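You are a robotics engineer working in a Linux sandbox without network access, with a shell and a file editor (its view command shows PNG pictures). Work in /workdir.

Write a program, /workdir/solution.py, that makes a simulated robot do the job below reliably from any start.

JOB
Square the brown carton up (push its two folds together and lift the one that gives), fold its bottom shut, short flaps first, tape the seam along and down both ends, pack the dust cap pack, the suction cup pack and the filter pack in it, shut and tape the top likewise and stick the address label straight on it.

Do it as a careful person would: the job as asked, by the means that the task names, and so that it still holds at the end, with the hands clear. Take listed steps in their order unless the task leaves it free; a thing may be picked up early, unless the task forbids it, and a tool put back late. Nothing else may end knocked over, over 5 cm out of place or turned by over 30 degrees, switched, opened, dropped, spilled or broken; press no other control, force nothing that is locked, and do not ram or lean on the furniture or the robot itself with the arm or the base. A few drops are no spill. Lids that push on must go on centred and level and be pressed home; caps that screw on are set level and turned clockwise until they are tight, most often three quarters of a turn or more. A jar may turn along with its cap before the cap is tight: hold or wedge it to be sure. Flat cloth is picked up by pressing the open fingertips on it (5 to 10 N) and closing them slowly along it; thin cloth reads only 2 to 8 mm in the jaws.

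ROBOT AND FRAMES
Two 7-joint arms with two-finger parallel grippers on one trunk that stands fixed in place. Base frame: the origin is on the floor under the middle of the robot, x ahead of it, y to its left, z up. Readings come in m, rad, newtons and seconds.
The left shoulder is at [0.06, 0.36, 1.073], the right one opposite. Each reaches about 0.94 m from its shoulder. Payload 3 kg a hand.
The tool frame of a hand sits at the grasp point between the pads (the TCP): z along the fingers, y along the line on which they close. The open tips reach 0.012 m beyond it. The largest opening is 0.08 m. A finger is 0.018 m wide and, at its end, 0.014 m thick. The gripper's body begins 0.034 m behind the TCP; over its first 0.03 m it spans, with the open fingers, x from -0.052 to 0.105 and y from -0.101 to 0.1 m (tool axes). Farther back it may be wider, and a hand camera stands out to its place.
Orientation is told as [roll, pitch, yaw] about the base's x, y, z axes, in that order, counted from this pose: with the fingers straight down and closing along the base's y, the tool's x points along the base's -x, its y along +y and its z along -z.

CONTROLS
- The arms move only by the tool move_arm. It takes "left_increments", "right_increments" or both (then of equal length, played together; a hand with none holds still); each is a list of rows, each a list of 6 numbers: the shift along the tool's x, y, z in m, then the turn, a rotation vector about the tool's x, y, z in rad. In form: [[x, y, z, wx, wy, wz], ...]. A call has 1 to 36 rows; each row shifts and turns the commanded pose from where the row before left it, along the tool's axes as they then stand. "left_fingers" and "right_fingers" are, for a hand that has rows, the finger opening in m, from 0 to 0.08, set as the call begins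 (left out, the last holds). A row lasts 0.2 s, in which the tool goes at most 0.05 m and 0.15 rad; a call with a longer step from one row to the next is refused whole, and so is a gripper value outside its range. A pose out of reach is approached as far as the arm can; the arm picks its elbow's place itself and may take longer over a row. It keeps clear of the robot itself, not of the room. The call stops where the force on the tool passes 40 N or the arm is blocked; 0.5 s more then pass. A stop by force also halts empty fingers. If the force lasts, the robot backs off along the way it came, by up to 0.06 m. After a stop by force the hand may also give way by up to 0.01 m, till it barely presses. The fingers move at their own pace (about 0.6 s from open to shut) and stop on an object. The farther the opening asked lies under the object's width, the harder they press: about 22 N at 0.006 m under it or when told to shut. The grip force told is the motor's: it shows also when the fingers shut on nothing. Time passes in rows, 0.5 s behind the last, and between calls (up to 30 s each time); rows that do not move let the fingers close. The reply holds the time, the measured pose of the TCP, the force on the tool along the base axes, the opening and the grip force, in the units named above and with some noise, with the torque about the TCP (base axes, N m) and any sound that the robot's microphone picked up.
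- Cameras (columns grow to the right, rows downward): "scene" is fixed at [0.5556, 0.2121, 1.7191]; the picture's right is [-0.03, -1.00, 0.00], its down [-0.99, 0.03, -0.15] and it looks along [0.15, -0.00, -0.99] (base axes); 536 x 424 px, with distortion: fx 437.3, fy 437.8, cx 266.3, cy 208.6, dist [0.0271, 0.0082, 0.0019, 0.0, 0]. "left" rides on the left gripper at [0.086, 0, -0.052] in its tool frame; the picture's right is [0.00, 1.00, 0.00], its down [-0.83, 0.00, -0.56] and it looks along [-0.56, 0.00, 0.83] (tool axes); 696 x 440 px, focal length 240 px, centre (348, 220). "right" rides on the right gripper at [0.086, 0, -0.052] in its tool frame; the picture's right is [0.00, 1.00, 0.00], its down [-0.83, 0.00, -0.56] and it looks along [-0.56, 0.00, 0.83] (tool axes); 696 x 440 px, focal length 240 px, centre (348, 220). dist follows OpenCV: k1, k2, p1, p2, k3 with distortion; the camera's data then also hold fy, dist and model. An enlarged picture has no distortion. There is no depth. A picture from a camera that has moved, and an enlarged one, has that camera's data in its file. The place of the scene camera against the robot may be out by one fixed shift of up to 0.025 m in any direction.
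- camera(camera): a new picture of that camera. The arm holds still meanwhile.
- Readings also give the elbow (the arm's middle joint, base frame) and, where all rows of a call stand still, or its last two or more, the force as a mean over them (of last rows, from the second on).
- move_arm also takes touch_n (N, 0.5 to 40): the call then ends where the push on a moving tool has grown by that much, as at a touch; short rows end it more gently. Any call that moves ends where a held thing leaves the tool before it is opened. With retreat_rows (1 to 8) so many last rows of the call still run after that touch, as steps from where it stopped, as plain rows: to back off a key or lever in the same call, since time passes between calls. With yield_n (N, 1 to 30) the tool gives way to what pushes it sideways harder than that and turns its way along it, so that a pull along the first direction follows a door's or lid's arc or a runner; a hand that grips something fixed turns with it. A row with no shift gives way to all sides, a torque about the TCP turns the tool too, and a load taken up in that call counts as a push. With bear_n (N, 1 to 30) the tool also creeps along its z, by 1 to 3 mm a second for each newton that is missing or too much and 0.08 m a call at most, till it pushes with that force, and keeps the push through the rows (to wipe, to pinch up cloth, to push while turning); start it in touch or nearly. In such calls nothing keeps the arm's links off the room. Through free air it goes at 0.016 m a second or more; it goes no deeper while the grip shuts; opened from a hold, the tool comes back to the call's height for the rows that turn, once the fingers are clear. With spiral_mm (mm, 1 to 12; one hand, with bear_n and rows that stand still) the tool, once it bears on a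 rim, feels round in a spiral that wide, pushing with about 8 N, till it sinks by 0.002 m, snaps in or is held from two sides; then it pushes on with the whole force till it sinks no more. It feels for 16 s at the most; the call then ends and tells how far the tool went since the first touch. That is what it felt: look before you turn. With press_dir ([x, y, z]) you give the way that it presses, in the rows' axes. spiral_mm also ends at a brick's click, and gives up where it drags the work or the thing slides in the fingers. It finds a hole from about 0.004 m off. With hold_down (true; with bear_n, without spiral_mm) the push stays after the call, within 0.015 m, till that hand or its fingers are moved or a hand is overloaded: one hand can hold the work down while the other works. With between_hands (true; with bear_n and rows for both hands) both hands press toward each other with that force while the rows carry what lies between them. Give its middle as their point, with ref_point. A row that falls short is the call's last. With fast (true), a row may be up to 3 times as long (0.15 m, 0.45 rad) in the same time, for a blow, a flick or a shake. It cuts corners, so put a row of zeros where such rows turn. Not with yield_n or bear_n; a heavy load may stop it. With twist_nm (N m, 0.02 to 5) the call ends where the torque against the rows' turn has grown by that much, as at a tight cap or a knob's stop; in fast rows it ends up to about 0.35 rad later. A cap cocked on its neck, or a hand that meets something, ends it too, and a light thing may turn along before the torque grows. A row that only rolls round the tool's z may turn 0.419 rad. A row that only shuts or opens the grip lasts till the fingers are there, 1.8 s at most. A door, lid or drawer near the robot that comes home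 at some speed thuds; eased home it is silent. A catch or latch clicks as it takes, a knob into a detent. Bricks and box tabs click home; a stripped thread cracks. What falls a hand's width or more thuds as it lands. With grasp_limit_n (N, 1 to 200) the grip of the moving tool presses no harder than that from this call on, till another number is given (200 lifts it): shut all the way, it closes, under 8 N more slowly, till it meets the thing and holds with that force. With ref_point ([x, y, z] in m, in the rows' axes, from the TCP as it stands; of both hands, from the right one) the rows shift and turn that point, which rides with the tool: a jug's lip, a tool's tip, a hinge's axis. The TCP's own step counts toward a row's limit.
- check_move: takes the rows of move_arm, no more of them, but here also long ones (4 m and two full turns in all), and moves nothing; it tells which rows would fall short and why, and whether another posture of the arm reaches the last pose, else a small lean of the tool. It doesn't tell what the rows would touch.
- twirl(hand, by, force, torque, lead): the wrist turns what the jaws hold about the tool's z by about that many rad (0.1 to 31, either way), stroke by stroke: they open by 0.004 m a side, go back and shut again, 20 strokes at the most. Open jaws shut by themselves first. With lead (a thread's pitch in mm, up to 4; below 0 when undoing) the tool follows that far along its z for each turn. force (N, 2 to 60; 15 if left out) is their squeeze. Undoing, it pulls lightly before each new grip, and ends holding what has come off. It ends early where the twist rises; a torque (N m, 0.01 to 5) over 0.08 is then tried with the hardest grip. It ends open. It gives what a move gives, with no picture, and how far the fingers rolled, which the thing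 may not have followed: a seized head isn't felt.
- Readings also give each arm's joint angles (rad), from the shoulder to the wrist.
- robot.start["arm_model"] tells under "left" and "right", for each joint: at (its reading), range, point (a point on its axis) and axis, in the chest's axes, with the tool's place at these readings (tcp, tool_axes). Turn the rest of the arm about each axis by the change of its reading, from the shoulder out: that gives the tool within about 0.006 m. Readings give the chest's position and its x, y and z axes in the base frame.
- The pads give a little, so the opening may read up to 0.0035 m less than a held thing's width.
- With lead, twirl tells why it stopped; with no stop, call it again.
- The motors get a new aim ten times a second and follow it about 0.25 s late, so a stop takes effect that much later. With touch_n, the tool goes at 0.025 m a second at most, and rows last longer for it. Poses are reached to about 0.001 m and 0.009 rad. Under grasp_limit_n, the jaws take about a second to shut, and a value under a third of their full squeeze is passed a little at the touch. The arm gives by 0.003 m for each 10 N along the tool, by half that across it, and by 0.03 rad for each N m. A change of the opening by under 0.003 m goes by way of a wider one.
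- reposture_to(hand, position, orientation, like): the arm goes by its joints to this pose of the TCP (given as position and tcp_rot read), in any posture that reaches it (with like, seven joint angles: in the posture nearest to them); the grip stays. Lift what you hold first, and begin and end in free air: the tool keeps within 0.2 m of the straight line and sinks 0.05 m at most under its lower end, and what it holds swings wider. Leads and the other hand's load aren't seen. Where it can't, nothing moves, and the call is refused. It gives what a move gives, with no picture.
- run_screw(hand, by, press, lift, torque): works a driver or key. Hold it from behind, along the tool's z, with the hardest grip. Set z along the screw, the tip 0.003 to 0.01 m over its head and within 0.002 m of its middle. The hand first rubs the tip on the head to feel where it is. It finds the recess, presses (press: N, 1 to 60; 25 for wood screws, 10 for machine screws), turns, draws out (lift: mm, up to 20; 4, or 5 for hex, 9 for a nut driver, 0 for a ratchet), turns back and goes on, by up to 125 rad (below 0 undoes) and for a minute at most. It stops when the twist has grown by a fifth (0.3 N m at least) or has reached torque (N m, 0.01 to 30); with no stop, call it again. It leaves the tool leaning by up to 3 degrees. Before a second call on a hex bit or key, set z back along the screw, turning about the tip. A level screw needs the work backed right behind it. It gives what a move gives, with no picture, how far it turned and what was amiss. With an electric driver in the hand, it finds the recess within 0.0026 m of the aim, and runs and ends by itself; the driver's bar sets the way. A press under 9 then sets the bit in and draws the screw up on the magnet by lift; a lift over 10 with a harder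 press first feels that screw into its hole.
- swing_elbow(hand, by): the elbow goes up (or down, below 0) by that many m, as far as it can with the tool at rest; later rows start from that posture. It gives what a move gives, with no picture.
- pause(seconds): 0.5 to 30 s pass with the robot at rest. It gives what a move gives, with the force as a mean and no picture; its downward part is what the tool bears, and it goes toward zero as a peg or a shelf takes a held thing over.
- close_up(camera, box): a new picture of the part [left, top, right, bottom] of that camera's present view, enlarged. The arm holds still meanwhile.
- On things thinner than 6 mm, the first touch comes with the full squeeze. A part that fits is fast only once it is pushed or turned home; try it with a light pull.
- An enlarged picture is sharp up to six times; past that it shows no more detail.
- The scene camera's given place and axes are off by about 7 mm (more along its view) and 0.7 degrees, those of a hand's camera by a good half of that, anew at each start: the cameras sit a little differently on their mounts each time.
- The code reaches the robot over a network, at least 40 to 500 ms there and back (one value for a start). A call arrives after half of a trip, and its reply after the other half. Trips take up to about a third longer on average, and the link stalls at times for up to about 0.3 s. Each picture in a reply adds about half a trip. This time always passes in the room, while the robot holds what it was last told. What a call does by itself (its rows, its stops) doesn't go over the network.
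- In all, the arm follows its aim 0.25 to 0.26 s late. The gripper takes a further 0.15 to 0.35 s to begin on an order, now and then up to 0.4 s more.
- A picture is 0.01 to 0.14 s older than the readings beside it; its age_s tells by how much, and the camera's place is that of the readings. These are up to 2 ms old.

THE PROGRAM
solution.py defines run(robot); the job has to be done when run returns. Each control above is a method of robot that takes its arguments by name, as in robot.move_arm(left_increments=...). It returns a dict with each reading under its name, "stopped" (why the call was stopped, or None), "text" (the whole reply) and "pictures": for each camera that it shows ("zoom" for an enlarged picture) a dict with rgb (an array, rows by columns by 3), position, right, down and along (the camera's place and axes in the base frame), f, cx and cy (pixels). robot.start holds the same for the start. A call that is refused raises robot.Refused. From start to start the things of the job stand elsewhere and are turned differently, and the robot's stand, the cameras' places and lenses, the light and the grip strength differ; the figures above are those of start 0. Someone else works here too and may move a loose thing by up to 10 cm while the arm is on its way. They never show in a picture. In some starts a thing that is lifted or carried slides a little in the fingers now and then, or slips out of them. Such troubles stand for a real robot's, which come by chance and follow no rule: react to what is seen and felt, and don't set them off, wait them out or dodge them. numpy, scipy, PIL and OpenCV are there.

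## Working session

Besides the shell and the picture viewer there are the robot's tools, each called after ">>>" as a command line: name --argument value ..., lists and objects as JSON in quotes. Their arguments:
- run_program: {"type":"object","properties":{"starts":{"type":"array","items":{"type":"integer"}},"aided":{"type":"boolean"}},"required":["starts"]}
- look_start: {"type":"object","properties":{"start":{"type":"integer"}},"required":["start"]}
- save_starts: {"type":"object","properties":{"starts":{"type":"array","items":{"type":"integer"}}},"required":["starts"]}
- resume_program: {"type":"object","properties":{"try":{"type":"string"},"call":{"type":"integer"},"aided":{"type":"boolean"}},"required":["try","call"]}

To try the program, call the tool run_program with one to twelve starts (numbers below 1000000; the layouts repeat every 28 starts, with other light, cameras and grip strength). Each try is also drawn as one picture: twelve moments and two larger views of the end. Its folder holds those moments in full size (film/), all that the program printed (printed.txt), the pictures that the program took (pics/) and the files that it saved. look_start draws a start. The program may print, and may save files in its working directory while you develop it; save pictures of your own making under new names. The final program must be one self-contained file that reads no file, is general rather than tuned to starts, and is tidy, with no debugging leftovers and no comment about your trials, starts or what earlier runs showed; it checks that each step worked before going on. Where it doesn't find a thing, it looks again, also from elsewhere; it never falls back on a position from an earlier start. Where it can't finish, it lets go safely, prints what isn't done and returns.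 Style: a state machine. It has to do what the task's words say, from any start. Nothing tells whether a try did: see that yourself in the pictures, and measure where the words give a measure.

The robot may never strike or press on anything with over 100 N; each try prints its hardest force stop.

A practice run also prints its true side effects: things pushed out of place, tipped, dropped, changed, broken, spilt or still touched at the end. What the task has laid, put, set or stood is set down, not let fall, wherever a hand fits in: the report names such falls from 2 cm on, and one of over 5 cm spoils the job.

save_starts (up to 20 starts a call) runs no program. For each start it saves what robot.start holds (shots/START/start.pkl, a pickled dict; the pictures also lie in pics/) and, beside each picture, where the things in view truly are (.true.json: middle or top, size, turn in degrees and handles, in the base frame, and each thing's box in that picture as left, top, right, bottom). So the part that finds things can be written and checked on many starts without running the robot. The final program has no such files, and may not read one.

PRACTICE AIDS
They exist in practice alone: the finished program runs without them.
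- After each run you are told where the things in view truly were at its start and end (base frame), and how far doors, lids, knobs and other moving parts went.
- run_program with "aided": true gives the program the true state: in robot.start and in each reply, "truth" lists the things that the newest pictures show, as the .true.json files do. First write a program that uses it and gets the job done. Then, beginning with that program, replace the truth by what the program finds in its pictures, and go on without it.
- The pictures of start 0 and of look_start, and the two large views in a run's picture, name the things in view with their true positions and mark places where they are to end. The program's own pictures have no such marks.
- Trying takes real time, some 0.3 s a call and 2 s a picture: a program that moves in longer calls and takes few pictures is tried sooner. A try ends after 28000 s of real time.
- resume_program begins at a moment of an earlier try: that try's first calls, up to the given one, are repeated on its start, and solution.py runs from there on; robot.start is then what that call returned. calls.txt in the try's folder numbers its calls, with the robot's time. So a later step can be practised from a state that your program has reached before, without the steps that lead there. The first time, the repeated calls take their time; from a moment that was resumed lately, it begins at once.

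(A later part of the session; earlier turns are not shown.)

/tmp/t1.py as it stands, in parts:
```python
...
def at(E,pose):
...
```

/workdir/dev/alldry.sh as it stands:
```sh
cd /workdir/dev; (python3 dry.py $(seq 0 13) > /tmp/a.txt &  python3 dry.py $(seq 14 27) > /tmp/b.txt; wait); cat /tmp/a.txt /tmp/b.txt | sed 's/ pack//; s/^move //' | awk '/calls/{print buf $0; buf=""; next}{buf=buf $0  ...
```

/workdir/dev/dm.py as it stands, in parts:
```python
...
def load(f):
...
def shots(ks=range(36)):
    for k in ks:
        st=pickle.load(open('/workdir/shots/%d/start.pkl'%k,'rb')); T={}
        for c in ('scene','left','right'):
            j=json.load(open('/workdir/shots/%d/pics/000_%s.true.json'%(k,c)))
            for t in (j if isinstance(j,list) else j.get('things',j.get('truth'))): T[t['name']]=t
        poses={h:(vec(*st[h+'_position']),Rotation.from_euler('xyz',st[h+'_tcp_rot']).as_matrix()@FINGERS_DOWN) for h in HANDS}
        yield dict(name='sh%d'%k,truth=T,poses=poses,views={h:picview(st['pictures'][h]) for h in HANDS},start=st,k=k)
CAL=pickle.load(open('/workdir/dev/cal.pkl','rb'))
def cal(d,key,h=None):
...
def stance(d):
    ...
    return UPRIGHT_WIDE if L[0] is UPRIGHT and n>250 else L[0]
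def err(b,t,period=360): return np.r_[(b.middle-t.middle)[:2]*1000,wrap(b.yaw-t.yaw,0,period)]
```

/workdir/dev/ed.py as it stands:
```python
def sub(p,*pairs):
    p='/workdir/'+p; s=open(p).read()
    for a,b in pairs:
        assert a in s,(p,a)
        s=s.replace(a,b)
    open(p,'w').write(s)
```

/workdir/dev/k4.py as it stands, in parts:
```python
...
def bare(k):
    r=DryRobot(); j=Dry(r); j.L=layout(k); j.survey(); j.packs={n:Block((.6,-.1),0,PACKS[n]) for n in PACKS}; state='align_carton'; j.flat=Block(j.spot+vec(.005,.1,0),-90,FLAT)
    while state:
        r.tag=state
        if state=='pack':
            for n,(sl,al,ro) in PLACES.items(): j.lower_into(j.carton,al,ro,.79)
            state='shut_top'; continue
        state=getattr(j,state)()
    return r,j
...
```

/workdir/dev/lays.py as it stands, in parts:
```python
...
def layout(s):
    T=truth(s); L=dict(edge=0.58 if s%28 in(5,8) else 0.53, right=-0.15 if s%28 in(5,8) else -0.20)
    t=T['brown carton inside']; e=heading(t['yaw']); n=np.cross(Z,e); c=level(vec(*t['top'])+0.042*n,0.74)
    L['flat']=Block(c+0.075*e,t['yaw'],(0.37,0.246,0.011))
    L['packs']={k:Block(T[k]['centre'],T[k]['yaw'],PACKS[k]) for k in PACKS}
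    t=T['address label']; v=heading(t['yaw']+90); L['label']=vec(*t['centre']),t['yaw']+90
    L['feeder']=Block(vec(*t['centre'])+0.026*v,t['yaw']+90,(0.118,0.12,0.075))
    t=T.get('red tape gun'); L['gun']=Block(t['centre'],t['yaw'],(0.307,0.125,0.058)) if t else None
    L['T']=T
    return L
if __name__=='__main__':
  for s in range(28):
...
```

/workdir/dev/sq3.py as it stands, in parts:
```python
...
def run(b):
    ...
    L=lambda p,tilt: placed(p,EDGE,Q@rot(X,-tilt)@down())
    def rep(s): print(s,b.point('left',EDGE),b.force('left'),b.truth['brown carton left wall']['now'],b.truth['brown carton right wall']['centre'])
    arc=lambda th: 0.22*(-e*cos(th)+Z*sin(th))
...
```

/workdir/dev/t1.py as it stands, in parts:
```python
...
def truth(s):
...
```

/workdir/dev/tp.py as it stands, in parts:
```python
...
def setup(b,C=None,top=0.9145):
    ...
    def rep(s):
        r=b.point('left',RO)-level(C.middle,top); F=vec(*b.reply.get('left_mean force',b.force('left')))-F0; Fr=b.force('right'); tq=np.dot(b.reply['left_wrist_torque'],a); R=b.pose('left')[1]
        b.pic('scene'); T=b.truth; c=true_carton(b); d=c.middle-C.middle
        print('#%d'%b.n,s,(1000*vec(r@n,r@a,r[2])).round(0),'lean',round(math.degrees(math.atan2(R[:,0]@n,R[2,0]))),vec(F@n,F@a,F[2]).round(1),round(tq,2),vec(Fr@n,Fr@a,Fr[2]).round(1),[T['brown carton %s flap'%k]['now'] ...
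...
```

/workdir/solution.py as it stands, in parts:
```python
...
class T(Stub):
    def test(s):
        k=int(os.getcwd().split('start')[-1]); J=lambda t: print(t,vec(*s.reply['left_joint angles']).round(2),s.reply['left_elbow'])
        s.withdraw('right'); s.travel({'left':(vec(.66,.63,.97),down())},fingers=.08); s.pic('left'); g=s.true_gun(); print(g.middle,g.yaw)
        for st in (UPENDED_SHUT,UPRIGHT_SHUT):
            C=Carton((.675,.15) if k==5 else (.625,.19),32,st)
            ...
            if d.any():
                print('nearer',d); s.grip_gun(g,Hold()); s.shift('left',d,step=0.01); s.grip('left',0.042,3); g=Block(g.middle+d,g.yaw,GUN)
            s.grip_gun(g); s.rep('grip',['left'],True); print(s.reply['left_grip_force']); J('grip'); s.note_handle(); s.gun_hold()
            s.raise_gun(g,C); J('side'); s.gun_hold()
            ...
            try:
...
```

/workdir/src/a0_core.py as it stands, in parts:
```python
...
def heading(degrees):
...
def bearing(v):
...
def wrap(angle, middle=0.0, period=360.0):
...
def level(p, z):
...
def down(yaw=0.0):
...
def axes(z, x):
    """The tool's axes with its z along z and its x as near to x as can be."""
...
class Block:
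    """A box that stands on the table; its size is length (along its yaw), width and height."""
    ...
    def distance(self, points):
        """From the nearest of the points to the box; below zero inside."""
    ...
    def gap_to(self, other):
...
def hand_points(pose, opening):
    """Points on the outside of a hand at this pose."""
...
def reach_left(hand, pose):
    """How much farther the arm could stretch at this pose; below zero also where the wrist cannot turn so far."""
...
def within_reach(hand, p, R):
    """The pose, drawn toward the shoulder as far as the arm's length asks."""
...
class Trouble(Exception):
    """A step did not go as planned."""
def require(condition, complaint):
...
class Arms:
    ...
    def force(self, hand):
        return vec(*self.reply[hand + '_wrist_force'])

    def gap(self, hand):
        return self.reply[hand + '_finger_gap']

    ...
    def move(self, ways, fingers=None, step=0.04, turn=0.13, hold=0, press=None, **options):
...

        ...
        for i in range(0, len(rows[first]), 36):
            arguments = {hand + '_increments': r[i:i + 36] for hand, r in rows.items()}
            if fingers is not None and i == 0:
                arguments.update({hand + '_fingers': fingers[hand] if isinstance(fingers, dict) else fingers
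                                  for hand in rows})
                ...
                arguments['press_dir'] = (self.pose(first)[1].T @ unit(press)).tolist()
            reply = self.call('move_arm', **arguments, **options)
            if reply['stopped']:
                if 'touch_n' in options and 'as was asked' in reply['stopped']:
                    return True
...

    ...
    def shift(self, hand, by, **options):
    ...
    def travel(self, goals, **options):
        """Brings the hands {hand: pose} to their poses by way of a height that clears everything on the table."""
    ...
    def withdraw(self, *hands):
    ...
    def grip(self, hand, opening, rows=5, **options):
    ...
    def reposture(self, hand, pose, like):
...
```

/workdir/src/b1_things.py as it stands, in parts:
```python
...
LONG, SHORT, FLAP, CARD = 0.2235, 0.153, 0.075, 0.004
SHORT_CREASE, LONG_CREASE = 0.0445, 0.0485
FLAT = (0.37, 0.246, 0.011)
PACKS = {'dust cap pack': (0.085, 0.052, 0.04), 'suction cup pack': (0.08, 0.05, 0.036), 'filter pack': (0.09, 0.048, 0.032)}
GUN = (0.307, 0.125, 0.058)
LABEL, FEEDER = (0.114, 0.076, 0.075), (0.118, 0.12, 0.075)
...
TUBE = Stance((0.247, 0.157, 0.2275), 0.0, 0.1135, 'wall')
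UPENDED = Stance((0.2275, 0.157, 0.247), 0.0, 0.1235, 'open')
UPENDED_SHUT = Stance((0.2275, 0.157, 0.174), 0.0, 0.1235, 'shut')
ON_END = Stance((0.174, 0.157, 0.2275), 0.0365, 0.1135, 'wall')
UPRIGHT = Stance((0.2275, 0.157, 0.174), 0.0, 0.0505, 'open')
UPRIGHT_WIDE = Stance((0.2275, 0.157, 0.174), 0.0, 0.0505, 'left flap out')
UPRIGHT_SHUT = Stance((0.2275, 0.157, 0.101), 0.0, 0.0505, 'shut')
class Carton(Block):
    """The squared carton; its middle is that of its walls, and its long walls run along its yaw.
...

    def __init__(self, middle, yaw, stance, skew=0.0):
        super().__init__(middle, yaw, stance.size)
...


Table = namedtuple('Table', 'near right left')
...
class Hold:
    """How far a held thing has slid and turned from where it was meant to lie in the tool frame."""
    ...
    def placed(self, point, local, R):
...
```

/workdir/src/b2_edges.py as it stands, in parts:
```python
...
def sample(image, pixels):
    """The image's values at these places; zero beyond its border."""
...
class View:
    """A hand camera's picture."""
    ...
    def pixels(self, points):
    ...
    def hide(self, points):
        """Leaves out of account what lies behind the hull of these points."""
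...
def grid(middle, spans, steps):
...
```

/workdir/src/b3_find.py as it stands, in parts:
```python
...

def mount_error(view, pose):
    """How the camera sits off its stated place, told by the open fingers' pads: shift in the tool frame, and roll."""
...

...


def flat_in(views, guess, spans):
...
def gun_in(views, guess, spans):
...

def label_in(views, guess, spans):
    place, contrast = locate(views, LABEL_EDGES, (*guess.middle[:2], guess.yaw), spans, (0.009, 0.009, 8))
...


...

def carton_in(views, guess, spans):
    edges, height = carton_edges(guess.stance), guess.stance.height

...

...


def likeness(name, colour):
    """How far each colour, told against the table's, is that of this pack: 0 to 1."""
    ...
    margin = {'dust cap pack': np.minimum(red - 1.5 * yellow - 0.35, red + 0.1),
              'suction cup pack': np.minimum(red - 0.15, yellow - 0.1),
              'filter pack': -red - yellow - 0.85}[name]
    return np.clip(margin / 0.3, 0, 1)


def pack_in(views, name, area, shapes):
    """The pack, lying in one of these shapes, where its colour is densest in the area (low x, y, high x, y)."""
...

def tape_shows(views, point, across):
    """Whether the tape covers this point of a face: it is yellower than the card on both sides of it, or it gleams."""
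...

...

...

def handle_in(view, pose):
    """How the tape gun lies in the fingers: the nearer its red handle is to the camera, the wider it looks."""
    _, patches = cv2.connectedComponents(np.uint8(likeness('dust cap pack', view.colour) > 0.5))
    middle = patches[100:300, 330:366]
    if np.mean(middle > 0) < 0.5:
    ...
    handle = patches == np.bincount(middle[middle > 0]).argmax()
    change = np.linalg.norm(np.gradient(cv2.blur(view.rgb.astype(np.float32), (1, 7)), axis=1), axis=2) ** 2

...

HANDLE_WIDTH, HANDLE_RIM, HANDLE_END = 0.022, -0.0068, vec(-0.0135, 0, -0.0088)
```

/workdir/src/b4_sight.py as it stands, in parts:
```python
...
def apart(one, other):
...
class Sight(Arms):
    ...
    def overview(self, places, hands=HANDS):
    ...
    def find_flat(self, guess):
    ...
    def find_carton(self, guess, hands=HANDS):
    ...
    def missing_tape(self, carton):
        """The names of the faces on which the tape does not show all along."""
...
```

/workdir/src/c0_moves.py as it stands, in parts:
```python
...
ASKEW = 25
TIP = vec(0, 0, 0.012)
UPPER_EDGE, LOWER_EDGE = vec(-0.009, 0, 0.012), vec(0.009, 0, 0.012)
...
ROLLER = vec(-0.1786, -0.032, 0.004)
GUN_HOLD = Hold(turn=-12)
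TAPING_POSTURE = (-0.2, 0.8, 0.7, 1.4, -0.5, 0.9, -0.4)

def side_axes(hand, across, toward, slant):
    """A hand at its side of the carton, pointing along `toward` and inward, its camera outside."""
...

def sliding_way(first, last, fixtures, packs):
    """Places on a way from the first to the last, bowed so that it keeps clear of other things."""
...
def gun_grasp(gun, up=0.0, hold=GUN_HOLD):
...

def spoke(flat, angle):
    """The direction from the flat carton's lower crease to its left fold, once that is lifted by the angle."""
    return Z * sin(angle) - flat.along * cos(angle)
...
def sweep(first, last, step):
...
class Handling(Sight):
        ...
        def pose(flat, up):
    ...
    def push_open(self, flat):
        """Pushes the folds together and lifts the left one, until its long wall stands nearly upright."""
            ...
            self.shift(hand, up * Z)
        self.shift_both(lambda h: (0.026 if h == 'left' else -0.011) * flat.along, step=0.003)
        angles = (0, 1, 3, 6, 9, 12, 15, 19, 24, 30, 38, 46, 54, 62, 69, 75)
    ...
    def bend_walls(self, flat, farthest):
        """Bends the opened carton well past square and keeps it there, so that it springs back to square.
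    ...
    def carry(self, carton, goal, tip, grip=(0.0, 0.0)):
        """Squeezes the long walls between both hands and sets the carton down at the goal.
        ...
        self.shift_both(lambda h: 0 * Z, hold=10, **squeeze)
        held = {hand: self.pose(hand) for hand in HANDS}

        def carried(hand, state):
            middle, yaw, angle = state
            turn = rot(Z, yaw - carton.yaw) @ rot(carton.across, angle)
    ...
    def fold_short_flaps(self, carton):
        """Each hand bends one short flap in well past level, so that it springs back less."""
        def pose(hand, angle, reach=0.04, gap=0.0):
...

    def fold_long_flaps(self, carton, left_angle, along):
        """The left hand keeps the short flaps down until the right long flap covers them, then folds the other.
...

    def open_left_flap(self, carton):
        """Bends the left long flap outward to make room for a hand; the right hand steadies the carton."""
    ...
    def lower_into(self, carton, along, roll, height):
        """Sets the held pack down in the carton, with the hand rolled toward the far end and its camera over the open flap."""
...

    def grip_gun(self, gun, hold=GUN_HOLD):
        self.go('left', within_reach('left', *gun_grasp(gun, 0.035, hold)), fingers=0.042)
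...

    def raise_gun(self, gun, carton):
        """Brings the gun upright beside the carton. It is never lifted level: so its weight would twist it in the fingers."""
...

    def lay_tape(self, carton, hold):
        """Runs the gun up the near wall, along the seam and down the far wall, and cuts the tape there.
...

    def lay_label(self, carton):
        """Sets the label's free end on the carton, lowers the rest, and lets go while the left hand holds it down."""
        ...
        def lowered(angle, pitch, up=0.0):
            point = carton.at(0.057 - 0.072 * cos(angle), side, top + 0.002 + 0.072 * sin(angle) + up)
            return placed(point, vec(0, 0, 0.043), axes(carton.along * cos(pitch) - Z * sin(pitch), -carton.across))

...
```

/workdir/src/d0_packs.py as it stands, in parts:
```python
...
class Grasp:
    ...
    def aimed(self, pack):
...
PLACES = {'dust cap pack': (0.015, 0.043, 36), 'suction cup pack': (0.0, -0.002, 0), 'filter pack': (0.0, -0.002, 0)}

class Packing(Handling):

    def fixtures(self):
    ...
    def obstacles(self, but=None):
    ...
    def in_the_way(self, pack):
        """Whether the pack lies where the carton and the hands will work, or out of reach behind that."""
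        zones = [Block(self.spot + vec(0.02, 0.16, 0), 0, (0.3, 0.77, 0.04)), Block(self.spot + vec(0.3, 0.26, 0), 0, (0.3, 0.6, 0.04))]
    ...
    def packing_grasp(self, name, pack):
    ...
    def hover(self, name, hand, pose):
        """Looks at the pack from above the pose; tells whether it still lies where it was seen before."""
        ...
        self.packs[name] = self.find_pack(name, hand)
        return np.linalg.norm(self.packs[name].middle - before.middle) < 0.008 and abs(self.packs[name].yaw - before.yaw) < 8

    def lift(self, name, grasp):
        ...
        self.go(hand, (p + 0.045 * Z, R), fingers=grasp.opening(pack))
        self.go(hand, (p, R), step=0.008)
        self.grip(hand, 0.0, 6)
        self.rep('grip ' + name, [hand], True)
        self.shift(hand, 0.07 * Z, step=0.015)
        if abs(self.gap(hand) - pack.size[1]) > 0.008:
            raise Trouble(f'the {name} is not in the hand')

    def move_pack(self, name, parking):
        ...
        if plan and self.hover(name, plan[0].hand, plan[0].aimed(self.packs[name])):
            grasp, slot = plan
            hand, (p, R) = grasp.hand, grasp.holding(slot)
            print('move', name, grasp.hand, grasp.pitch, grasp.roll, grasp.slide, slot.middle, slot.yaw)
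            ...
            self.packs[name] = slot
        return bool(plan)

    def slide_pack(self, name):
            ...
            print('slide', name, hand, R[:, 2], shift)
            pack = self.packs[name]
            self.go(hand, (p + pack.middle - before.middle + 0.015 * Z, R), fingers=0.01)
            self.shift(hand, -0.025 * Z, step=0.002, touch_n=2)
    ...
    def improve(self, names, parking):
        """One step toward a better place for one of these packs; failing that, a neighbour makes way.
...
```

```bash
cd /workdir; python3 - <<'E'
import sys,re; sys.path.insert(0,'/workdir/dev')
from ed import sub
sub('src/b3_find.py',("vec(-0.0135, 0, -0.0088)","vec(-0.0147, 0, -0.0118)"),
("""    change = np.linalg""","""    if handle[:280].sum(axis=1).max() > 280:
        return Hold(turn=20)
    change = np.linalg"""),
('''the wider it looks."""''','''the wider it looks.

    A gun that has swung far comes to rest with its handle against the camera."""'''))
for f in ('src/c0_moves.py','src/d0_packs.py'):
    s=open(f).read(); s=re.sub(r"\n +(self\.(rep|dbg|sq|trace)\(|print\('(move|slide)).*","",s); open(f,'w').write(s)
s=open('src/c0_moves.py').read()
a=s.index('def side_axes'); b=s.index('def sliding_way'); s=s[:a]+s[b:]
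a=s.index('    def fold_long_flaps'); b=s.index('    def open_left_flap')
s=s[:a]+'''    def cover_short_flaps(self, carton):
        """The left hand keeps the short flaps down until the right long flap has begun to cover them."""
        def on_edge(angle, gap=0.0):
            return on_long_flap('right', carton, angle, FLAP, gap, 50)

        def holding(up):
            return placed(carton.at(0, 0.05, SHORT_CREASE + CARD / 2 + up), UPPER_EDGE, side_axes('left', carton.across, -Z, 102))

        self.go('right', on_long_flap('right', carton, 0, 0.11, 0.025), on_edge(0, 0.02), fingers=0.002)
        self.go('left', holding(0.13), holding(0.045), fingers=0.08)
        self.go('left', holding(-0.002), step=0.004)
        self.go('right', on_edge(0, -0.002), step=0.003)
        self.shift('right', 0 * Z, hold=5, bear_n=10, press=-Z)
        for first in (0, 15):
            offset = self.pose('right')[0] - on_edge(first)[0]
            self.go('right', *[(on_edge(a)[0] + offset, None) for a in sweep(first, first + 15, 2)],
                    bear_n=10, press=-Z * cos(first + 15) - carton.across * sin(first + 15))
        self.go('left', holding(0.125), step=0.015)

    def fold_long_flaps(self, carton, left_angle):
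        """Folds the right long flap on from 30 degrees, then the left one. The right hand ends on the seam and keeps both shut."""
        self.go('left', on_long_flap('left', carton, left_angle, 0.115, 0.035), on_long_flap('left', carton, left_angle, gap=0.015),
                fingers=0.03)
        self.go('right', *[on_long_flap('right', carton, a, np.interp(a, [32, 62], [FLAP, 0.06]), 0, np.interp(a, [32, 62], [50, 43]))
                           for a in sweep(32, 90, 3)])
        self.shift('right', 0 * Z, hold=6, bear_n=12, press=-Z, hold_down=True)
        self.go('left', *[on_long_flap('left', carton, a) for a in sweep(left_angle - 5, 92, 4)], hold=2)
        self.shift('left', 0 * Z, hold=6, bear_n=15, press=-Z, hold_down=True)
        to_seam = (carton.middle - self.point('right', LOWER_EDGE)) @ carton.across
        self.shift('right', to_seam * carton.across, step=0.003, hold=2, bear_n=5, press=-Z, fingers=0.05)
        self.shift('right', 0 * Z, hold=8, bear_n=13, press=-Z, hold_down=True)
        self.shift('left', 0.02 * Z, step=0.004)
        self.shift('left', 0.1 * Z + 0.12 * carton.across)

'''+s[b:]
s=s.replace('''def spoke(''','''def label_grasp(label, back=0.0, up=0.0):
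    R = axes(label.along * cos(30) - Z * sin(30), -label.across)
    return placed(level(label.at(-0.015 - back), TABLE + LABEL[2] + 0.002 + up), vec(0, 0, 0.031), R)


def on_long_flap(hand, carton, angle, reach=0.055, gap=0.0, slant=43):
    """A fingertip on the outside of that hand's long flap, folded in by the angle, this far from its crease."""
    outward = SIDE[hand] * carton.across
    flap, normal = Z * cos(angle) - outward * sin(angle), outward * cos(angle) + Z * sin(angle)
    R = side_axes(hand, rot(Z, -ASKEW if hand == 'right' else 0) @ carton.across, -Z, slant)
    gap += CARD / 2 + (0.009 * abs(normal @ R[:, 0]) if reach < FLAP else 0)
    point = carton.at(0.038, SIDE[hand] * SHORT / 2, LONG_CREASE) + reach * flap + gap * normal
    return placed(point, TIP + vec(0, -0.014 * np.sign(R[:, 1] @ carton.along), 0), R)


def spoke(''')
a=s.index('    def grip_gun')
rest=s[a:]; s=s[:a].rstrip()+'\n'
s=s.replace("""        held = {hand: self.pose(hand) for hand in HANDS}
""","""        held = {hand: self.pose(hand) for hand in HANDS}
        width = (self.point('left', UPPER_EDGE) - self.point('right', UPPER_EDGE)) @ carton.across
        require(abs(width - SHORT) < 0.02, 'the carton is not between the hands')
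""")
open('src/c0_moves.py','w').write(s)
open('src/c1_tools.py','w').write('''

# ---------------------------------------------------------------- handling the tape gun and the label

class Sticking(Handling):

    def find_gun(self, guess):
        def look(gun):
            above = within_reach('left', *gun_grasp(gun, 0.15))
            self.travel({'left': (level(above[0], 1.0), above[1])}, fingers=0.08)
            self.reposture('left', above, TAPING_POSTURE)
            return [self.view('left')]

        return self.track('tape gun', guess, look, gun_in, 0.4, ['left'])

    def gun_hold(self):
        """How the gun lies in the left hand now."""
        hold = handle_in(self.view('left'), self.pose('left'))
        require(hold and abs(self.gap('left') - HANDLE_WIDTH) < 0.006, 'the tape gun is not in the hand')
        return hold

    def grip_gun(self, gun, hold=GUN_HOLD):
        self.go('left', within_reach('left', *gun_grasp(gun, 0.045, hold)), fingers=0.042)
        require(not self.go('left', gun_grasp(gun, 0, hold), step=0.005, touch_n=8), 'something is in the way of the fingers')
        self.grip('left', 0.0, 8)
        require(abs(self.gap('left') - HANDLE_WIDTH) < 0.005, 'the tape gun is not in the hand')

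    def slide_gun(self, gun, by):
        self.grip_gun(gun, Hold())
        self.shift('left', by, step=0.01)
        self.grip('left', 0.042, 3)
        self.shift('left', 0.03 * Z - 0.01 * X)
        return Block(gun.middle + by, gun.yaw, GUN)

'''+rest[rest.index('    def raise_gun'):rest.index('    def lay_tape')]+'''    def put_gun_down(self, place):
        self.go('left', within_reach('left', *gun_grasp(place, 0.22)), turn=0.1)
        hold = self.gun_hold()
        self.go('left', within_reach('left', *gun_grasp(place, 0.025, hold)))
        self.shift('left', -0.04 * Z, step=0.002, touch_n=6)
        self.grip('left', 0.042, 4)
        self.go('left', within_reach('left', *gun_grasp(place, 0.15, hold)), step=0.02)

    def lay_tape(self, carton, hold):
        """Runs the gun up the near wall, along the seam and down the far wall, and cuts the tape there.

        `hold` tells how the gun lies in the left hand. The right hand starts on the seam. The push on the
        walls suits the strength of the grip, as a harder one would lever the gun round in the fingers."""
        ahead, top, roller = carton.along, LONG_CREASE + CARD / 2, hold.point(ROLLER)
        push = float(np.clip(0.225 * self.reply['left_grip_force'], 4.8, 6))

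        def gun(along, up, lean, across=0.0):
            return hold.placed(carton.at(along, across, top + up), ROLLER, rot(carton.across, lean) @ axes(-carton.across, Z))

        def where():
            offset = self.point('left', roller) - carton.at(up=top)
            return offset @ ahead, offset[2]

        def roll(along, up, lean, normal, newtons, rows=0, **options):
            """Rolls on while pressing on a face; `normal` is 0 for the top and -90 or 90 for the walls."""
            self.go('left', gun(along, up, lean), step=0.004, turn=0.03, hold=rows, bear_n=newtons,
                    press=-Z * cos(normal) - ahead * sin(normal), **options)

        def round_edge(first, leans):
            for normal, lean in zip((first + 15, first + 45, first + 75), leans):
                along, up = where()
                roll(along + 0.0085 * cos(normal), up - 0.0085 * sin(normal), lean, normal, 5, 2)

        self.go('left', gun(0, 0.05, -10, 0.18), gun(-0.15, 0.04, -25), gun(-0.145, -0.052, -42), turn=0.1)
        self.go('left', gun(-0.128, -0.052, -42), step=0.003)
        roll(-0.128, -0.052, -42, -90, push, 14)
        near = where()[0]
        roll(near, -0.005, -42, -90, push)
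        round_edge(-90, (-38, -28, -15))
        roll(-0.085, where()[1], -5, 0, 8, 4, hold_down=True)
        self.shift('right', 0.025 * Z, step=0.005)
        self.shift('right', -0.065 * carton.across, step=0.02)
        self.shift('right', -0.021 * Z, step=0.004)
        self.shift('right', 0 * Z, hold=8, bear_n=14, press=-Z, hold_down=True)
        for along, lean in ((-0.03, 8), (0.04, 17), (near + 0.235, 37)):
            roll(along, where()[1], lean, 0, 7)
        round_edge(0, (47, 58, 70))
        self.heard = ''
        roll(where()[0], -0.03, 70, 90, push)
        roll(where()[0], -0.055, 70, 90, push)
        for lean in (48, 42, 37, 32, 27):
            roll(where()[0], -0.055, lean, 90, 4, 3)
            if 'snap' in self.heard:
                break
        self.go('left', gun(where()[0] + 0.025, -0.055, lean), step=0.005)
        self.go('left', gun(0.15, 0.06, 30), gun(0.05, 0.08, 0, 0.22), step=0.025)
        self.shift('right', 0.02 * Z, step=0.005)
        self.shift('right', 0.12 * Z - 0.1 * carton.across - 0.1 * X)

    def find_label(self, guess):
        def look(label):
            self.travel({'right': label_grasp(label, 0.04, 0.06)}, fingers=0.056)
            return [self.view('right')]

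        return self.track('label', guess, look, label_in, 0.3, ['right'])

    def take_label(self, label):
        """Pinches the end that stands out from the feeder and peels the label off."""
        self.go('right', label_grasp(label, 0.04), fingers=0.056)
        self.go('right', label_grasp(label), step=0.008)
        self.grip('right', 0.0, 7)
        for way in ([(0.03, 0.005)], [(0.06, 0.035), (0.09, 0.085)]):
            try:
                self.go('right', *[label_grasp(label, *place) for place in way], step=0.005)
            except Trouble as trouble:
                print('peel', trouble)

    def label_hold(self, carton):
        """How the label lies in the right hand, seen from above by the left one."""
        self.travel({'right': (carton.at(-0.074, -0.028, 0.172), axes(carton.along * cos(30) - Z * sin(30), -carton.across))})
        self.travel({'left': (carton.at(0.07, -0.028, 0.25), down(carton.yaw - 180))}, fingers=0.08)
        self.view('left')
        self.view('right')
        self.shift('left', 0.1 * carton.across)
        return Hold()

'''+rest[rest.index('    def lay_label'):])
sub('src/c1_tools.py',("def lay_label(self, carton):","def lay_label(self, carton, hold):"),("return placed(point, vec(0, 0, 0.043)","return hold.placed(point, vec(0, 0, 0.043)"))
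sub('src/d0_packs.py',("class Packing(Handling):\n",'''def shapes(name):
    """The pack's size when it lies flat, on its side and on its end."""
    length, width, height = PACKS[name]
    return (length, width, height), (length, height, width), (width, height, length)


class Packing(Sticking):

    def __init__(self, robot):
        super().__init__(robot)
        self.packs, self.packed, self.carried = {}, {}, None
        self.flat = self.carton = self.gun = self.label = None

    def spot_pack(self, name, views, area, sizes):
        """The pack in these views and how clearly it shows; the gun and the standing carton have like colours."""
        views = [view.near(view.open > 0, 0) for view in views]
        for view in views:
            for block in [self.gun] + ([self.carton.hull] if self.carton else []):
                view.hide(corners(block))
        pack, contrast, density = pack_in(views, name, area, sizes)
        return pack, min(contrast, 2 * density)

    def search_pack(self, name, sizes, seen=()):
        area = (self.table.near - 0.02, self.table.right - 0.05, self.table.near + 0.42, self.table.left)
        return self.search(name, lambda views: self.spot_pack(name, views, area, sizes), 0.17, seen=seen)

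    def find_pack(self, name, hand):
        before = self.packs[name]
        area = np.r_[before.middle[:2] - 0.13, before.middle[:2] + 0.13].clip(self.table.right - 0.05)
        pack, clearness = self.spot_pack(name, [self.view(hand)], area, [before.size])
        if clearness < 0.27:
            pack = self.search_pack(name, shapes(name))
        return Block(pack.middle, wrap(pack.yaw, before.yaw, 180), pack.size)
'''),
("""        self.go(hand, (p, R), step=0.008)
        self.grip(hand, 0.0, 6)
        self.shift(hand, 0.07 * Z, step=0.015)
        if abs(self.gap(hand) - pack.size[1]) > 0.008:
            raise Trouble(f'the {name} is not in the hand')
""","""        self.carried = name, grasp
        require(not self.go(hand, (p, R), step=0.005, touch_n=8), 'something is in the way of the fingers')
        self.grip(hand, 0.0, 6)
        self.shift(hand, 0.07 * Z, step=0.015)
        require(self.holds_pack(), f'the {name} is not in the hand')

    def holds_pack(self):
        name, grasp = self.carried
        return abs(self.gap(grasp.hand) - self.packs[name].size[1]) < 0.008 and self.reply[grasp.hand + '_grip_force'] > 8

    def set_down(self, place):
        (name, grasp), height = self.carried, ABOVE_ALL if self.carton else TABLE + 0.17
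        hand, (p, R) = grasp.hand, grasp.holding(place)
        self.go(hand, within_reach(hand, level(self.pose(hand)[0], height), self.pose(hand)[1]),
                within_reach(hand, level(p, height), R), (p + 0.05 * Z, R), (p + 0.02 * Z, R))
        self.go(hand, (p - 0.008 * Z, R), step=0.002, touch_n=3)
        require(self.holds_pack(), f'the {name} is not in the hand')
        self.grip(hand, min(0.08, self.gap(hand) + 0.016), 4)
        self.packs[name], self.carried = place, None
        self.shift(hand, 0.05 * Z, step=0.02)
"""))
s=open('src/d0_packs.py').read()
a=s.index("            grasp, slot = plan\n"); b=s.index("        return bool(plan)\n")
s=s[:a]+"            self.lift(name, plan[0])\n            self.set_down(plan[1])\n"+s[b:]
s=s.replace("return np.linalg.norm(self.packs[name].middle - before.middle) < 0.008 and abs(self.packs[name].yaw - before.yaw) < 8","pack = self.packs[name]\n        return apart(pack, before) < 0.008 and abs(pack.yaw - before.yaw) < 8 and (pack.size == before.size).all()")
open('src/d0_packs.py','w').write(s)
open('src/b1_things.py','a').write('''

def corners(block):
    return block.middle + np.array([(a, b, c) for a in (-1, 1) for b in (-1, 1) for c in (-1, 1)]) * block.size / 2 @ block.axes.T
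''')
E
cat > src/e0_job.py <<'E'


# ---------------------------------------------------------------- the job

WORK_YAW = 32
STEPS = ('square the carton', 'shut and tape the bottom', 'pack the three packs', 'shut and tape the top', 'stick the label on')

# The state in which to go on after a setback, where it is not the same again.
AFTER_SETBACK = {'square_carton': 'check_square', 'check_square': 'align_carton', 'shut': 'shut_again', 'tape': 'shut_again',
                 'check_tape': 'shut_again'}


class Job(Packing):
    """A state machine: each state is a method that does one step, checks it and returns the name of the next."""

    def __init__(self, robot):
        super().__init__(robot)
        self.steps_done, self.spot, self.gun_home, self.gun_in_hand = 0, None, None, False

    def run(self):
        state, visits, setbacks = 'survey', Counter(), Counter()
        while state:
            try:
                visits[state] += 1
                require(visits[state] < 30, 'it gets no further')
                state = getattr(self, state)()
            except Trouble as trouble:
                print(f'{state}: {trouble}')
                setbacks[state] += 1
                state = AFTER_SETBACK.get(state, state) if self.recover() and setbacks[state] < 4 else None
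        if self.steps_done < len(STEPS):
            print('Not done:', ', '.join(STEPS[self.steps_done:]))

    def recover(self):
        """Puts down what is held, lifts the hands clear and looks for a pack that was lost; tells whether that worked."""
        for _ in range(3):
            try:
                self.let_go()
                if self.carried:
                    self.find_lost_pack(self.carried[0])
                return True
            except Trouble as trouble:
                print(f'recovering: {trouble}')
        return False

    def let_go(self):
        if self.gun_in_hand and self.gap('left') > 0.012:
            self.shift('left', max(0.02, 1.02 - self.point('left', ROLLER)[2]) * Z, step=0.02)
            self.put_gun_down(self.gun)
        self.gun_in_hand = False
        if self.carried and self.holds_pack():
            self.set_down(self.packs[self.carried[0]])
        for hand in HANDS:
            p, R = self.pose(hand)
            if p[2] < ABOVE_ALL - 0.01:
                self.go(hand, within_reach(hand, p - 0.015 * R[:, 2] + 0.02 * Z, R), step=0.005, fingers=min(0.08, self.gap(hand) + 0.012))
        self.withdraw(*HANDS)

    def find_lost_pack(self, name):
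        if self.carton and self.packs_in_carton(name):
            self.packed[name] = self.packs.pop(name)
        else:
            self.packs[name] = self.search_pack(name, shapes(name))
        self.carried = None

    # ------------------------------------------------------------ parts of several states

    def bring(self, spot, yaw):
        """Looks for the carton and sets it on the spot, if it is not there."""
        for _ in range(3):
            self.carton = self.find_carton(self.carton)
            goal = Carton(spot, yaw, self.carton.stance)
            if apart(self.carton, goal) < 0.02 and abs(self.carton.yaw - yaw) < 5:
                return
            low = self.carton.middle[2] < TABLE + 0.1
            self.carry(self.carton, goal, 0, (-0.03, 0.038 if low else 0))
            self.carton = goal
        raise Trouble('the carton does not stay on its spot')

    def tip(self, stance, grip=(0, 0)):
        goal = Carton(self.spot, 0, stance)
        self.carry(self.carton, goal, 90, grip)
        self.carton = goal

    def packs_in_carton(self, name):
        """Whether the pack's colour shows on the carton's floor."""
        self.travel({'left': (level(self.carton.at(0, 0.12), 1.07), side_axes('left', self.carton.across, -Z, 90))}, fingers=0.08)
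        view = self.view('left')
        floor = grid((0, 0, 0), (0.09, 0.05, 0), (0.004, 0.004, 1)) @ self.carton.axes.T + self.carton.middle
        colours = sample(view.colour, view.pixels(floor))
        return np.mean(likeness(name, colours) * (colours[:, 0] > 4)) > 0.03

    # ------------------------------------------------------------ states

    def survey(self):
        self.overview(OVERVIEWS[0])
        for hand in HANDS:
            self.calibrate(hand)
        views = self.overview(OVERVIEWS[0])
        self.find_table(views)
        near, right, left = self.table
        self.spot = vec(near + 0.095, 0.19 - 0.8 * max(0, near - 0.53), 0)
        middle = vec(near + 0.22, (right + left) / 2, 0)
        self.flat = self.search('flat carton', lambda views: flat_in(views, Block(middle - 0.07 * X - 0.1 * Y, -90, FLAT), (0.15, 0.24, 60)),
                                0.14, seen=views)
        self.gun = self.search('tape gun', lambda views: gun_in(views[:1], Block(middle + 0.25 * Y, 0, GUN), (0.18, 0.27, 60)),
                               0.35, seen=views)
        self.label = self.search('label', lambda views: label_in(views[1:], Block(middle - 0.35 * Y, 0, LABEL), (0.18, 0.27, 56)),
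                                 0.3, seen=views)
        views = views[1:] + self.overview(OVERVIEWS[1])
        self.packs = {name: self.search_pack(name, [size], views) for name, size in PACKS.items()}
        return 'align_carton'

    def align_carton(self):
        """Slides the flat carton to where both hands reach its folds; packs on that way are moved first."""
        self.carton = None
        goal = Block(self.spot + vec(0.005, 0.1, 0), -90, FLAT)
        way = sliding_way(self.flat, goal, self.fixtures(), self.packs.values())
        blocking = [name for name, pack in self.packs.items() if min(place.gap_to(pack) for place in way[1:]) < 0.005]
        if blocking and self.improve(blocking, True):
            return 'align_carton'
        self.withdraw('right')
        self.flat = self.find_flat(self.flat)
        if apart(self.flat, goal) < 0.012 and abs(self.flat.yaw - goal.yaw) < 4:
            return 'clear_packs'
        if apart(self.flat, way[0]) < 0.012:
            self.drag(sliding_way(self.flat, goal, self.fixtures(), self.packs.values()))
            self.flat = self.find_flat(goal)
        return 'align_carton'

    def clear_packs(self):
        waiting = [name for name, pack in self.packs.items() if self.in_the_way(pack)]
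        if waiting:
            require(self.improve(waiting, True), f'the {waiting[0]} cannot be moved out of the way')
            return 'clear_packs'
        self.withdraw('right')
        before, self.flat = self.flat, self.find_flat(self.flat)
        return 'square_carton' if apart(before, self.flat) < 0.01 else 'align_carton'

    def square_carton(self):
        self.push_open(self.flat)
        self.bend_walls(self.flat, 132)
        return 'check_square'

    def check_square(self):
        self.carton = self.find_carton(Carton(self.flat.at(0.095), self.flat.yaw + 90, TUBE))
        require(abs(self.carton.skew) < 12, 'the carton does not stay square')
        self.steps_done = 1
        return 'upend_carton'

    def upend_carton(self):
        self.tip(UPENDED)
        return 'turn_to_work'

    def turn_to_work(self):
        self.bring(self.spot, WORK_YAW)
        return 'shut' if self.packs and self.carton.stance is UPENDED else 'make_room' if self.packs else 'shut'

    def shut(self):
        carton, top = self.carton, not self.packs
        self.carton = Carton(carton.middle, carton.yaw, UPRIGHT_SHUT if top else UPENDED_SHUT)
        self.fold_short_flaps(carton)
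        self.cover_short_flaps(carton)
        self.fold_long_flaps(carton, -48 if top else 0)
        return 'tape'

    def shut_again(self):
        """Presses down long flaps that have sprung up part of the way."""
        self.bring(self.spot, WORK_YAW)
        self.go('right', *[on_long_flap('right', self.carton, 30, reach, 0.02, 50) for reach in (0.13, FLAP)], fingers=0.002)
        self.fold_long_flaps(self.carton, 10)
        return 'tape'

    def tape(self):
        self.carton = self.find_carton(self.carton, ['left'])
        for _ in range(3):
            self.gun = self.find_gun(self.gun)
            self.gun_home = self.gun_home or self.gun
            nearer = within_reach('left', *gun_grasp(self.gun))[0] - gun_grasp(self.gun)[0]
            if np.linalg.norm(nearer) > 0.006:
                self.gun = self.find_gun(self.slide_gun(self.gun, nearer))
            self.grip_gun(self.gun)
            self.gun_in_hand = True
            self.raise_gun(self.gun, self.carton)
            hold = self.gun_hold()
            slipped = abs(hold.angle - GUN_HOLD.angle), np.linalg.norm(hold.slide)
            usable = slipped[0] < 9 and slipped[1] < 0.012
            if usable:
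                self.lay_tape(self.carton, GUN_HOLD if slipped[0] < 1.5 and slipped[1] < 0.003 else hold)
            self.put_gun_down(self.gun)
            self.gun_in_hand = False
            if usable:
                return 'check_tape'
        raise Trouble('the tape gun keeps slipping')

    def check_tape(self):
        self.carton = self.find_carton(self.carton)
        missing = self.missing_tape(self.carton)
        print('no tape shows on the ' + ' and the '.join(missing)) if missing else None
        self.steps_done += 1
        return 'turn_on_end' if self.packs else 'take_label_off'

    def turn_on_end(self):
        self.bring(self.spot, 0)
        self.tip(ON_END)
        return 'turn_upright'

    def turn_upright(self):
        self.carton = self.find_carton(self.carton)
        self.tip(UPRIGHT, (-0.036, 0))
        return 'turn_to_work'

    def make_room(self):
        carton, self.carton = self.carton, Carton(self.carton.middle, self.carton.yaw, UPRIGHT_WIDE)
        self.open_left_flap(carton)
        return 'pack'

    def pack(self):
        self.carton = self.find_carton(self.carton)
        if not self.packs:
            self.steps_done = 3
            return 'turn_to_work'
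        name = next(iter(self.packs))
        grasp = self.packing_grasp(name, self.packs[name])
        if grasp is None:
            require(self.improve([name], False), f'the {name} cannot be reached')
        elif self.hover(name, 'left', grasp.aimed(self.packs[name])):
            self.lift(name, grasp)
            _, along, roll = PLACES[name]
            below = self.packed['suction cup pack'].size[2] if name == 'filter pack' else 0
            self.lower_into(self.carton, along, roll, TABLE + 0.009 + below + self.packs[name].size[2] + 0.0003 * roll)
            require(self.packs_in_carton(name), f'the {name} does not show in the carton')
            self.packed[name], self.carried = self.packs.pop(name), None
        return 'pack'

    def take_label_off(self):
        hand = np.vstack([hand_points(label_grasp(self.label, back), 0.056) for back in (0, 0.04)])
        spots = [self.spot + shift * Y for shift in np.arange(0, 0.1, 0.02)]
        self.bring(max(spots, key=lambda spot: min(0.025, Carton(spot, WORK_YAW, UPRIGHT_SHUT).hull.distance(hand))), WORK_YAW)
        self.withdraw('left')
        self.label = self.find_label(self.label)
        self.take_label(self.label)
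        return 'stick_label'

    def stick_label(self):
        self.lay_label(self.carton, self.label_hold(self.carton))
        self.carton = self.find_carton(self.carton)
        self.steps_done = 5
        return 'finish'

    def finish(self):
        self.withdraw(*HANDS)
        return None


def run(robot):
    Job(robot).run()
E
cat > dev/dv.py <<'E'
import sys, glob, pickle, time, os, inspect, traceback
sys.path.insert(0,'/workdir/dev')
for _f in sorted(glob.glob('/workdir/src/[a-y]*.py')): exec(compile(open(_f).read(),_f,'exec'))
np.set_printoptions(precision=3, suppress=True, linewidth=200)
def true_carton(b):
    T=b.truth; g=lambda *ks: next((np.array(T[k]['centre']) for k in ks if k in T),None)
    f,k,l,r=g('brown carton'),g('brown carton back wall'),g('brown carton left wall'),g('brown carton right wall')
    if abs(l[2]-r[2])<.1: return (l+r)/2,wrap(bearing(l-r),0,180)
    return (f+k+l+r)/4,wrap(bearing(f-k)-90,0,180)
def err(b,t,period=360): return np.r_[(b.middle-t.middle)[:2]*1000,wrap(b.yaw-t.yaw,0,period)]
class Stop(Exception): pass
class Stub:
    def true_flat(s):
        t=s.truth['brown carton inside']; e=heading(t['yaw']); return Block(vec(*t['top'])+0.042*np.cross(Z,e)+0.075*e,t['yaw'],FLAT)
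    def true_label(s):
        t=s.truth['address label']; return Block(t['centre'],t['yaw']+90,LABEL)
    def true_pack(s,name):
        t=s.truth.get(name,dict(centre=(0,0),yaw=0)); return Block(t['centre'],t['yaw'],PACKS[name])
    def true_gun(s):
        t=s.truth.get('red tape gun',dict(centre=(0,0),yaw=0)); return Block(t['centre'],t['yaw'],GUN)
SKIP=('call','move','go','shift','shift_both','<lambda>','wrapped','<genexpr>','<listcomp>','run','play','<module>','view','w')
class Dev(Job,Stub):
    "logs every call and every fit; truth is used for the log only"
    until=None
    def __init__(s, robot):
        super().__init__(robot); s.truth={}; s.n=0; s.note(robot.start); s.ang=''; s.t0=time.time(); s.ref=None
        G=globals()
        for fn in ('flat_in','gun_in','label_in','carton_in','pack_in','handle_in','mount_error','hold_in','tape_shows'):
            G.setdefault('_'+fn,G[fn]); G[fn]=s.logged(fn,G['_'+fn])
        for st in [k for k,v in Job.__dict__.items() if inspect.isfunction(v) and v.__code__.co_argcount==1 and k not in('run','__init__')]: setattr(s,st,s.state(st))
    def state(s,st):
        f=getattr(s,st)
        def w():
            if st==s.until: raise Stop()
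            print('== #%d %s t=%d real=%d'%(s.n,st,s.reply['time_s'],time.time()-s.t0))
            try: return f()
            except Trouble as e:
                print('TROUBLE #%d'%s.n,st,e); s.troubles.append('#%d %s: %s'%(s.n,st,str(e)[:50])); raise
        return w
    def logged(s,fn,f):
        def w(*a,**k):
            t0=time.process_time(); r=f(*a,**k); dt=time.process_time()-t0
            try:
                if fn=='mount_error': print('FIT',fn,r)
                elif fn=='tape_shows': s.tapes=getattr(s,'tapes','')+'.#'[bool(r)]
                elif fn in('handle_in','hold_in'):
                    h=r if fn=='handle_in' else r[0]; print('FIT #%d'%s.n,fn,h and (h.slide*1000).round(1),h and round(h.angle,1),'' if fn=='handle_in' else round(r[1],2),end=' ')
                    hand='left' if fn=='handle_in' else 'right'; g=s.truth['red tape gun' if hand=='left' else 'address label']; p,R=s.pose(hand); c=R.T@(g['centre']-p)
                    if hand=='left': d=R.T@(g['handles'][0]-p)-c; sig=-math.degrees(math.atan2(d[2],d[0])); print('true',((c-rot(Y,sig)@vec(-.037,.019,.004))*1000).round(1),round(sig,1))
                    else: print('true',c,g['yaw'],g['tilt'])
                else:
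                    b=r[0]; print('FIT #%d'%s.n,fn,a[1] if fn=='pack_in' else '',len(a[0]),b.middle[:2],round(b.yaw,1),np.round(r[1:],2),'cpu %.1f'%dt,end=' ')
                    if fn!='pack_in': print('guess',err(b,a[1]).round(0),end=' ')
                    if fn=='carton_in': print(b.stance.top,b.size[2],'skew',round(b.skew,1),end=' ')
                    t={'flat_in':s.true_flat,'gun_in':s.true_gun,'label_in':s.true_label,'pack_in':lambda:s.true_pack(a[1]),'carton_in':lambda:Carton(*true_carton(s),b.stance)}[fn]()
                    print('err',err(b,t,180).round(1))
            except Exception: print()
            return r
        return w
    def note(s,r):
        for t in r.get('truth',[]) or []: s.truth[t['name']]=t
    def where(s): return '>'.join([f.function for f in inspect.stack(0) if f.function not in SKIP and '/src/' in f.filename][:3][::-1])
    def call(s,name,**kw):
        s.n+=1; r=super().call(name,**kw); s.note(r); o=['#%d'%s.n,s.where()]
        if name!='move_arm': o.append(name)
        o+=[f'{k[:5]}={kw[k]:.3g}' for k in ('bear_n','touch_n') if k in kw]
        for h in HANDS:
            if h+'_increments' in kw or abs(s.force(h)).max()>2.5:
                p,F,C=s.pose(h)[0],vec(*s.reply.get(h+'_mean force',s.force(h))),s.carton
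                if h=='left' and s.gun_in_hand: p=s.point(h,GUN_HOLD.point(ROLLER)); F=F+4.3*Z
                if C: p,F=(p-C.middle)@C.axes,F@C.axes
                o.append(h[0].upper()+'(%d %d %d) F(%.1f %.1f %.1f) g%.1f'%(*(p*1000).round(),*F,s.gap(h)*1000))
                if h=='left' and s.gun_in_hand: o.append('T%.2f'%np.dot(s.reply['left_wrist_torque'],C.across))
        if r['stopped'] and 'as was asked' not in r['stopped']: o.append('STOP '+r['stopped'][:70])
        for l in r['text'].split('\n'):
            if 'out of reach' in l: o.append('REACH '+l[l.find('('):][:100])
            if 'heard' in l: o.append(l[:60])
        a=s.angles()
        if a!=s.ang: o.append('{'+a+'}'); s.ang=a
        print(*o); return r
    def angles(s): return ' '.join('%s=%s'%(''.join(w[0] for w in n.split()[2:]),round(t['now'])) for n,t in sorted(s.truth.items()) if 'now' in t and ('flap' in n or 'left' in n) and abs(t['now'])>1.5)
    def view(s,hand,*a):
        v=super().view(hand,*a)
        pickle.dump(dict(hand=hand,where=s.where(),jpg=cv2.imencode('.png',v.rgb)[1],position=v.position,axes=v.axes,focal=v.focal,centre=v.centre,open=np.packbits(v.open>0),wood=s.wood[hand],truth=dict(s.truth),poses={h:s.pose(h) for h in HANDS},gaps={h:s.gap(h) for h in HANDS},carton=s.carton,gun=s.gun,label=s.label,packs=dict(s.packs),flat=s.flat,table=s.table),open('v%03d.pkl'%s.n,'wb'))
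        return v
    def play(s,until=None):
        s.until=until; s.troubles=[]; out=sys.stdout; sys.stdout=open('log.txt','a',1); crash=''
        try: s.run()
        except Stop: pass
        except Exception: traceback.print_exc(file=sys.stdout); crash='CRASH'
        print('calls',s.n,'real',round(time.time()-s.t0),getattr(s,'tapes','')); sys.stdout=out; print(crash,'done',s.steps_done,'calls',s.n,getattr(s,'tapes',''),*s.troubles[:8],sep='; ')
E
python3 - <<'E'
s=open('/workdir/dev/dm.py').read()
s=s[:s.index('def err(')]+'''
def vw(run,n):
    f=glob.glob('/workdir/runs/%s/v%03d.pkl'%(run.replace('s','_start'),n))[0]; d=pickle.load(open(f,'rb'))
    v=View(cv2.imdecode(d['jpg'],1),d['position'],d['axes'],d['focal'],d['centre']); v.colour-=d['wood']; v.open=np.unpackbits(d['open']).reshape(440,696).astype(np.float32); v.d=d; v.name='%s/%d'%(run,n); return v
def vws(pat,where):
    out=[]
    for f in sorted(glob.glob('/workdir/runs/%s/log.txt'%pat)):
        for l in open(f):
            w=l.split()
            if len(w)>2 and w[2]=='camera' and re.search(where,w[1]): out.append(vw(f.split('/')[-2].replace('_start','s'),int(w[0][1:])))
    return out
'''
open('/workdir/dev/dm.py','w').write(s)
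E
cat > dev/dry.py <<'E'
from dv import *
import dv
from lays import layout
import warnings; warnings.simplefilter('ignore')
class DryRobot:
    class Refused(Exception): pass
    def __init__(s):
        s.near={}
        s.P={'left':[vec(.45,.45,1.05),down(0)],'right':[vec(.5,-.2,1.05),down(0)]}; s.g={'left':.08,'right':.08}; s.log=[]; s.tag=''; s.start=s.reply(); s.n=0
    def reply(s):
        r=dict(stopped=None,text='',time_s=0)
        for h,(p,R) in s.P.items():
            r.update({h+'_position':list(p),h+'_tcp_rot':list(Rotation.from_matrix(R@FINGERS_DOWN).as_euler('xyz')),h+'_wrist_force':[0,3.,4.],h+'_finger_gap':s.g[h],h+'_wrist_torque':[0,0,0],h+'_grip_force':22})
        return r
    def reposture_to(s,hand,position,orientation,like):
        s.P[hand]=[vec(*position),Rotation.from_euler('xyz',orientation).as_matrix()@FINGERS_DOWN]; return s.reply()
    def move_arm(s,**k):
        s.n+=1; tr={h:[] for h in HANDS}
        for h in HANDS:
            s.g[h]=k.get(h+'_fingers',s.g[h])
            if s.g[h]==0: s.g[h]=0.021 if 'tape' in s.tag or 'gun' in s.tag else 0.05
            for row in k.get(h+'_increments',[]):
                assert np.linalg.norm(row[:3])<=.05 and np.linalg.norm(row[3:])<=.15,(s.tag,row)
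                p,R=s.P[h]; s.P[h]=[p+R@row[:3],R@Rotation.from_rotvec(row[3:]).as_matrix()]; s.log.append((s.tag,h,*s.P[h],s.g[h])); tr[h].append(s.P[h])
        if s.near is not None:
            n=max(map(len,tr.values()))
            for i in range(n):
                a,b=[hand_points(tr[h][i] if tr[h] else s.P[h],s.g[h]) for h in HANDS]; d=np.linalg.norm(a[:,None]-b,axis=2).min()
                if d<s.near.get(s.tag,(9,))[0]: s.near[s.tag]=(round(d,3),s.n)
        return s.reply()
    def pause(s,**k): return s.reply()
class Dry(Job):
    def drag(s,w):
        d=min(b.gap_to(f) for f in w for b in s.obstacles()[:-1])
        if d<.005: print('drag clear',round(d,3))
        super().drag(w)
    def view(s,*a): return View(np.zeros((4,4,3),np.uint8),Z,np.eye(3),1,np.zeros(2))
    def calibrate(s,h): pass
    def find_table(s,v): s.table=Table(s.L['edge'],s.L['right'],1.)
    def search(s,what,*a,**k):
        L=s.L; return {'flat carton':L['flat'],'label':Block(*L['label'],LABEL),'tape gun':L['gun'] or Block((.81,.71),-11,GUN),**L['packs']}[what]
    def track(s,what,guess,look,*a): look(guess); return guess
    def find_pack(s,n,h): return s.packs[n]
    def gun_hold(s): return GUN_HOLD
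    def packs_in_carton(s,n): super().packs_in_carton(n); return True
    def label_straight(s,*a): return True
dv.tape_shows=lambda *a: True
dv.hold_in=lambda *a: (Hold(),1)
def dry(k,check=True):
    r=DryRobot(); j=Dry(r); j.L=layout(k); state='survey'; out={}
    try:
        while state:
            assert r.n<1200
            r.tag=state; n0=len(r.log); st=state; state=getattr(j,state)()
            if not check: continue
            obs=j.obstacles()[:-2]
            for tag,h,p,R,g in r.log[n0:]:
                o=out.setdefault((tag,h),[9,9]); o[0]=min(o[0],reach_left(h,(p,R)))
                if 'pack' not in tag and 'label' not in tag and 'align' not in tag: o[1]=min([o[1]]+[b.distance(hand_points((p,R),g)) for b in obs])
    except Trouble as e: print('TROUBLE',state,e)
    print(k,'calls',r.n,*['%s/%s reach %.3f'%(t,h[0],v[0]) for (t,h),v in out.items() if -1<v[0]<0.0],*['%s/%s clear %.3f'%(t,h[0],v[1]) for (t,h),v in out.items() if v[1]<0.015],sep='; ')
    print({k:v for k,v in r.near.items() if v[0]<.04}); return r,j
if __name__=='__main__':
    for k in map(int,sys.argv[1:]): t=time.time(); dry(k)
E
cd /tmp; python3 /workdir/dev/dry.py 0 5
```

```text
0; calls; 351
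{'square_carton': (np.float64(0.023), 71), 'shut': (np.float64(0.005), 111), 'make_room': (np.float64(0.005), 203), 'stick_label': (np.float64(0.01), 338)}
5; calls; 365; shut/l reach -0.002; turn_to_work/r clear 0.012; turn_upright/r clear 0.011
{'square_carton': (np.float64(0.023), 74), 'shut': (np.float64(0.005), 114), 'make_room': (np.float64(0.006), 206), 'stick_label': (np.float64(0.01), 352)}
```

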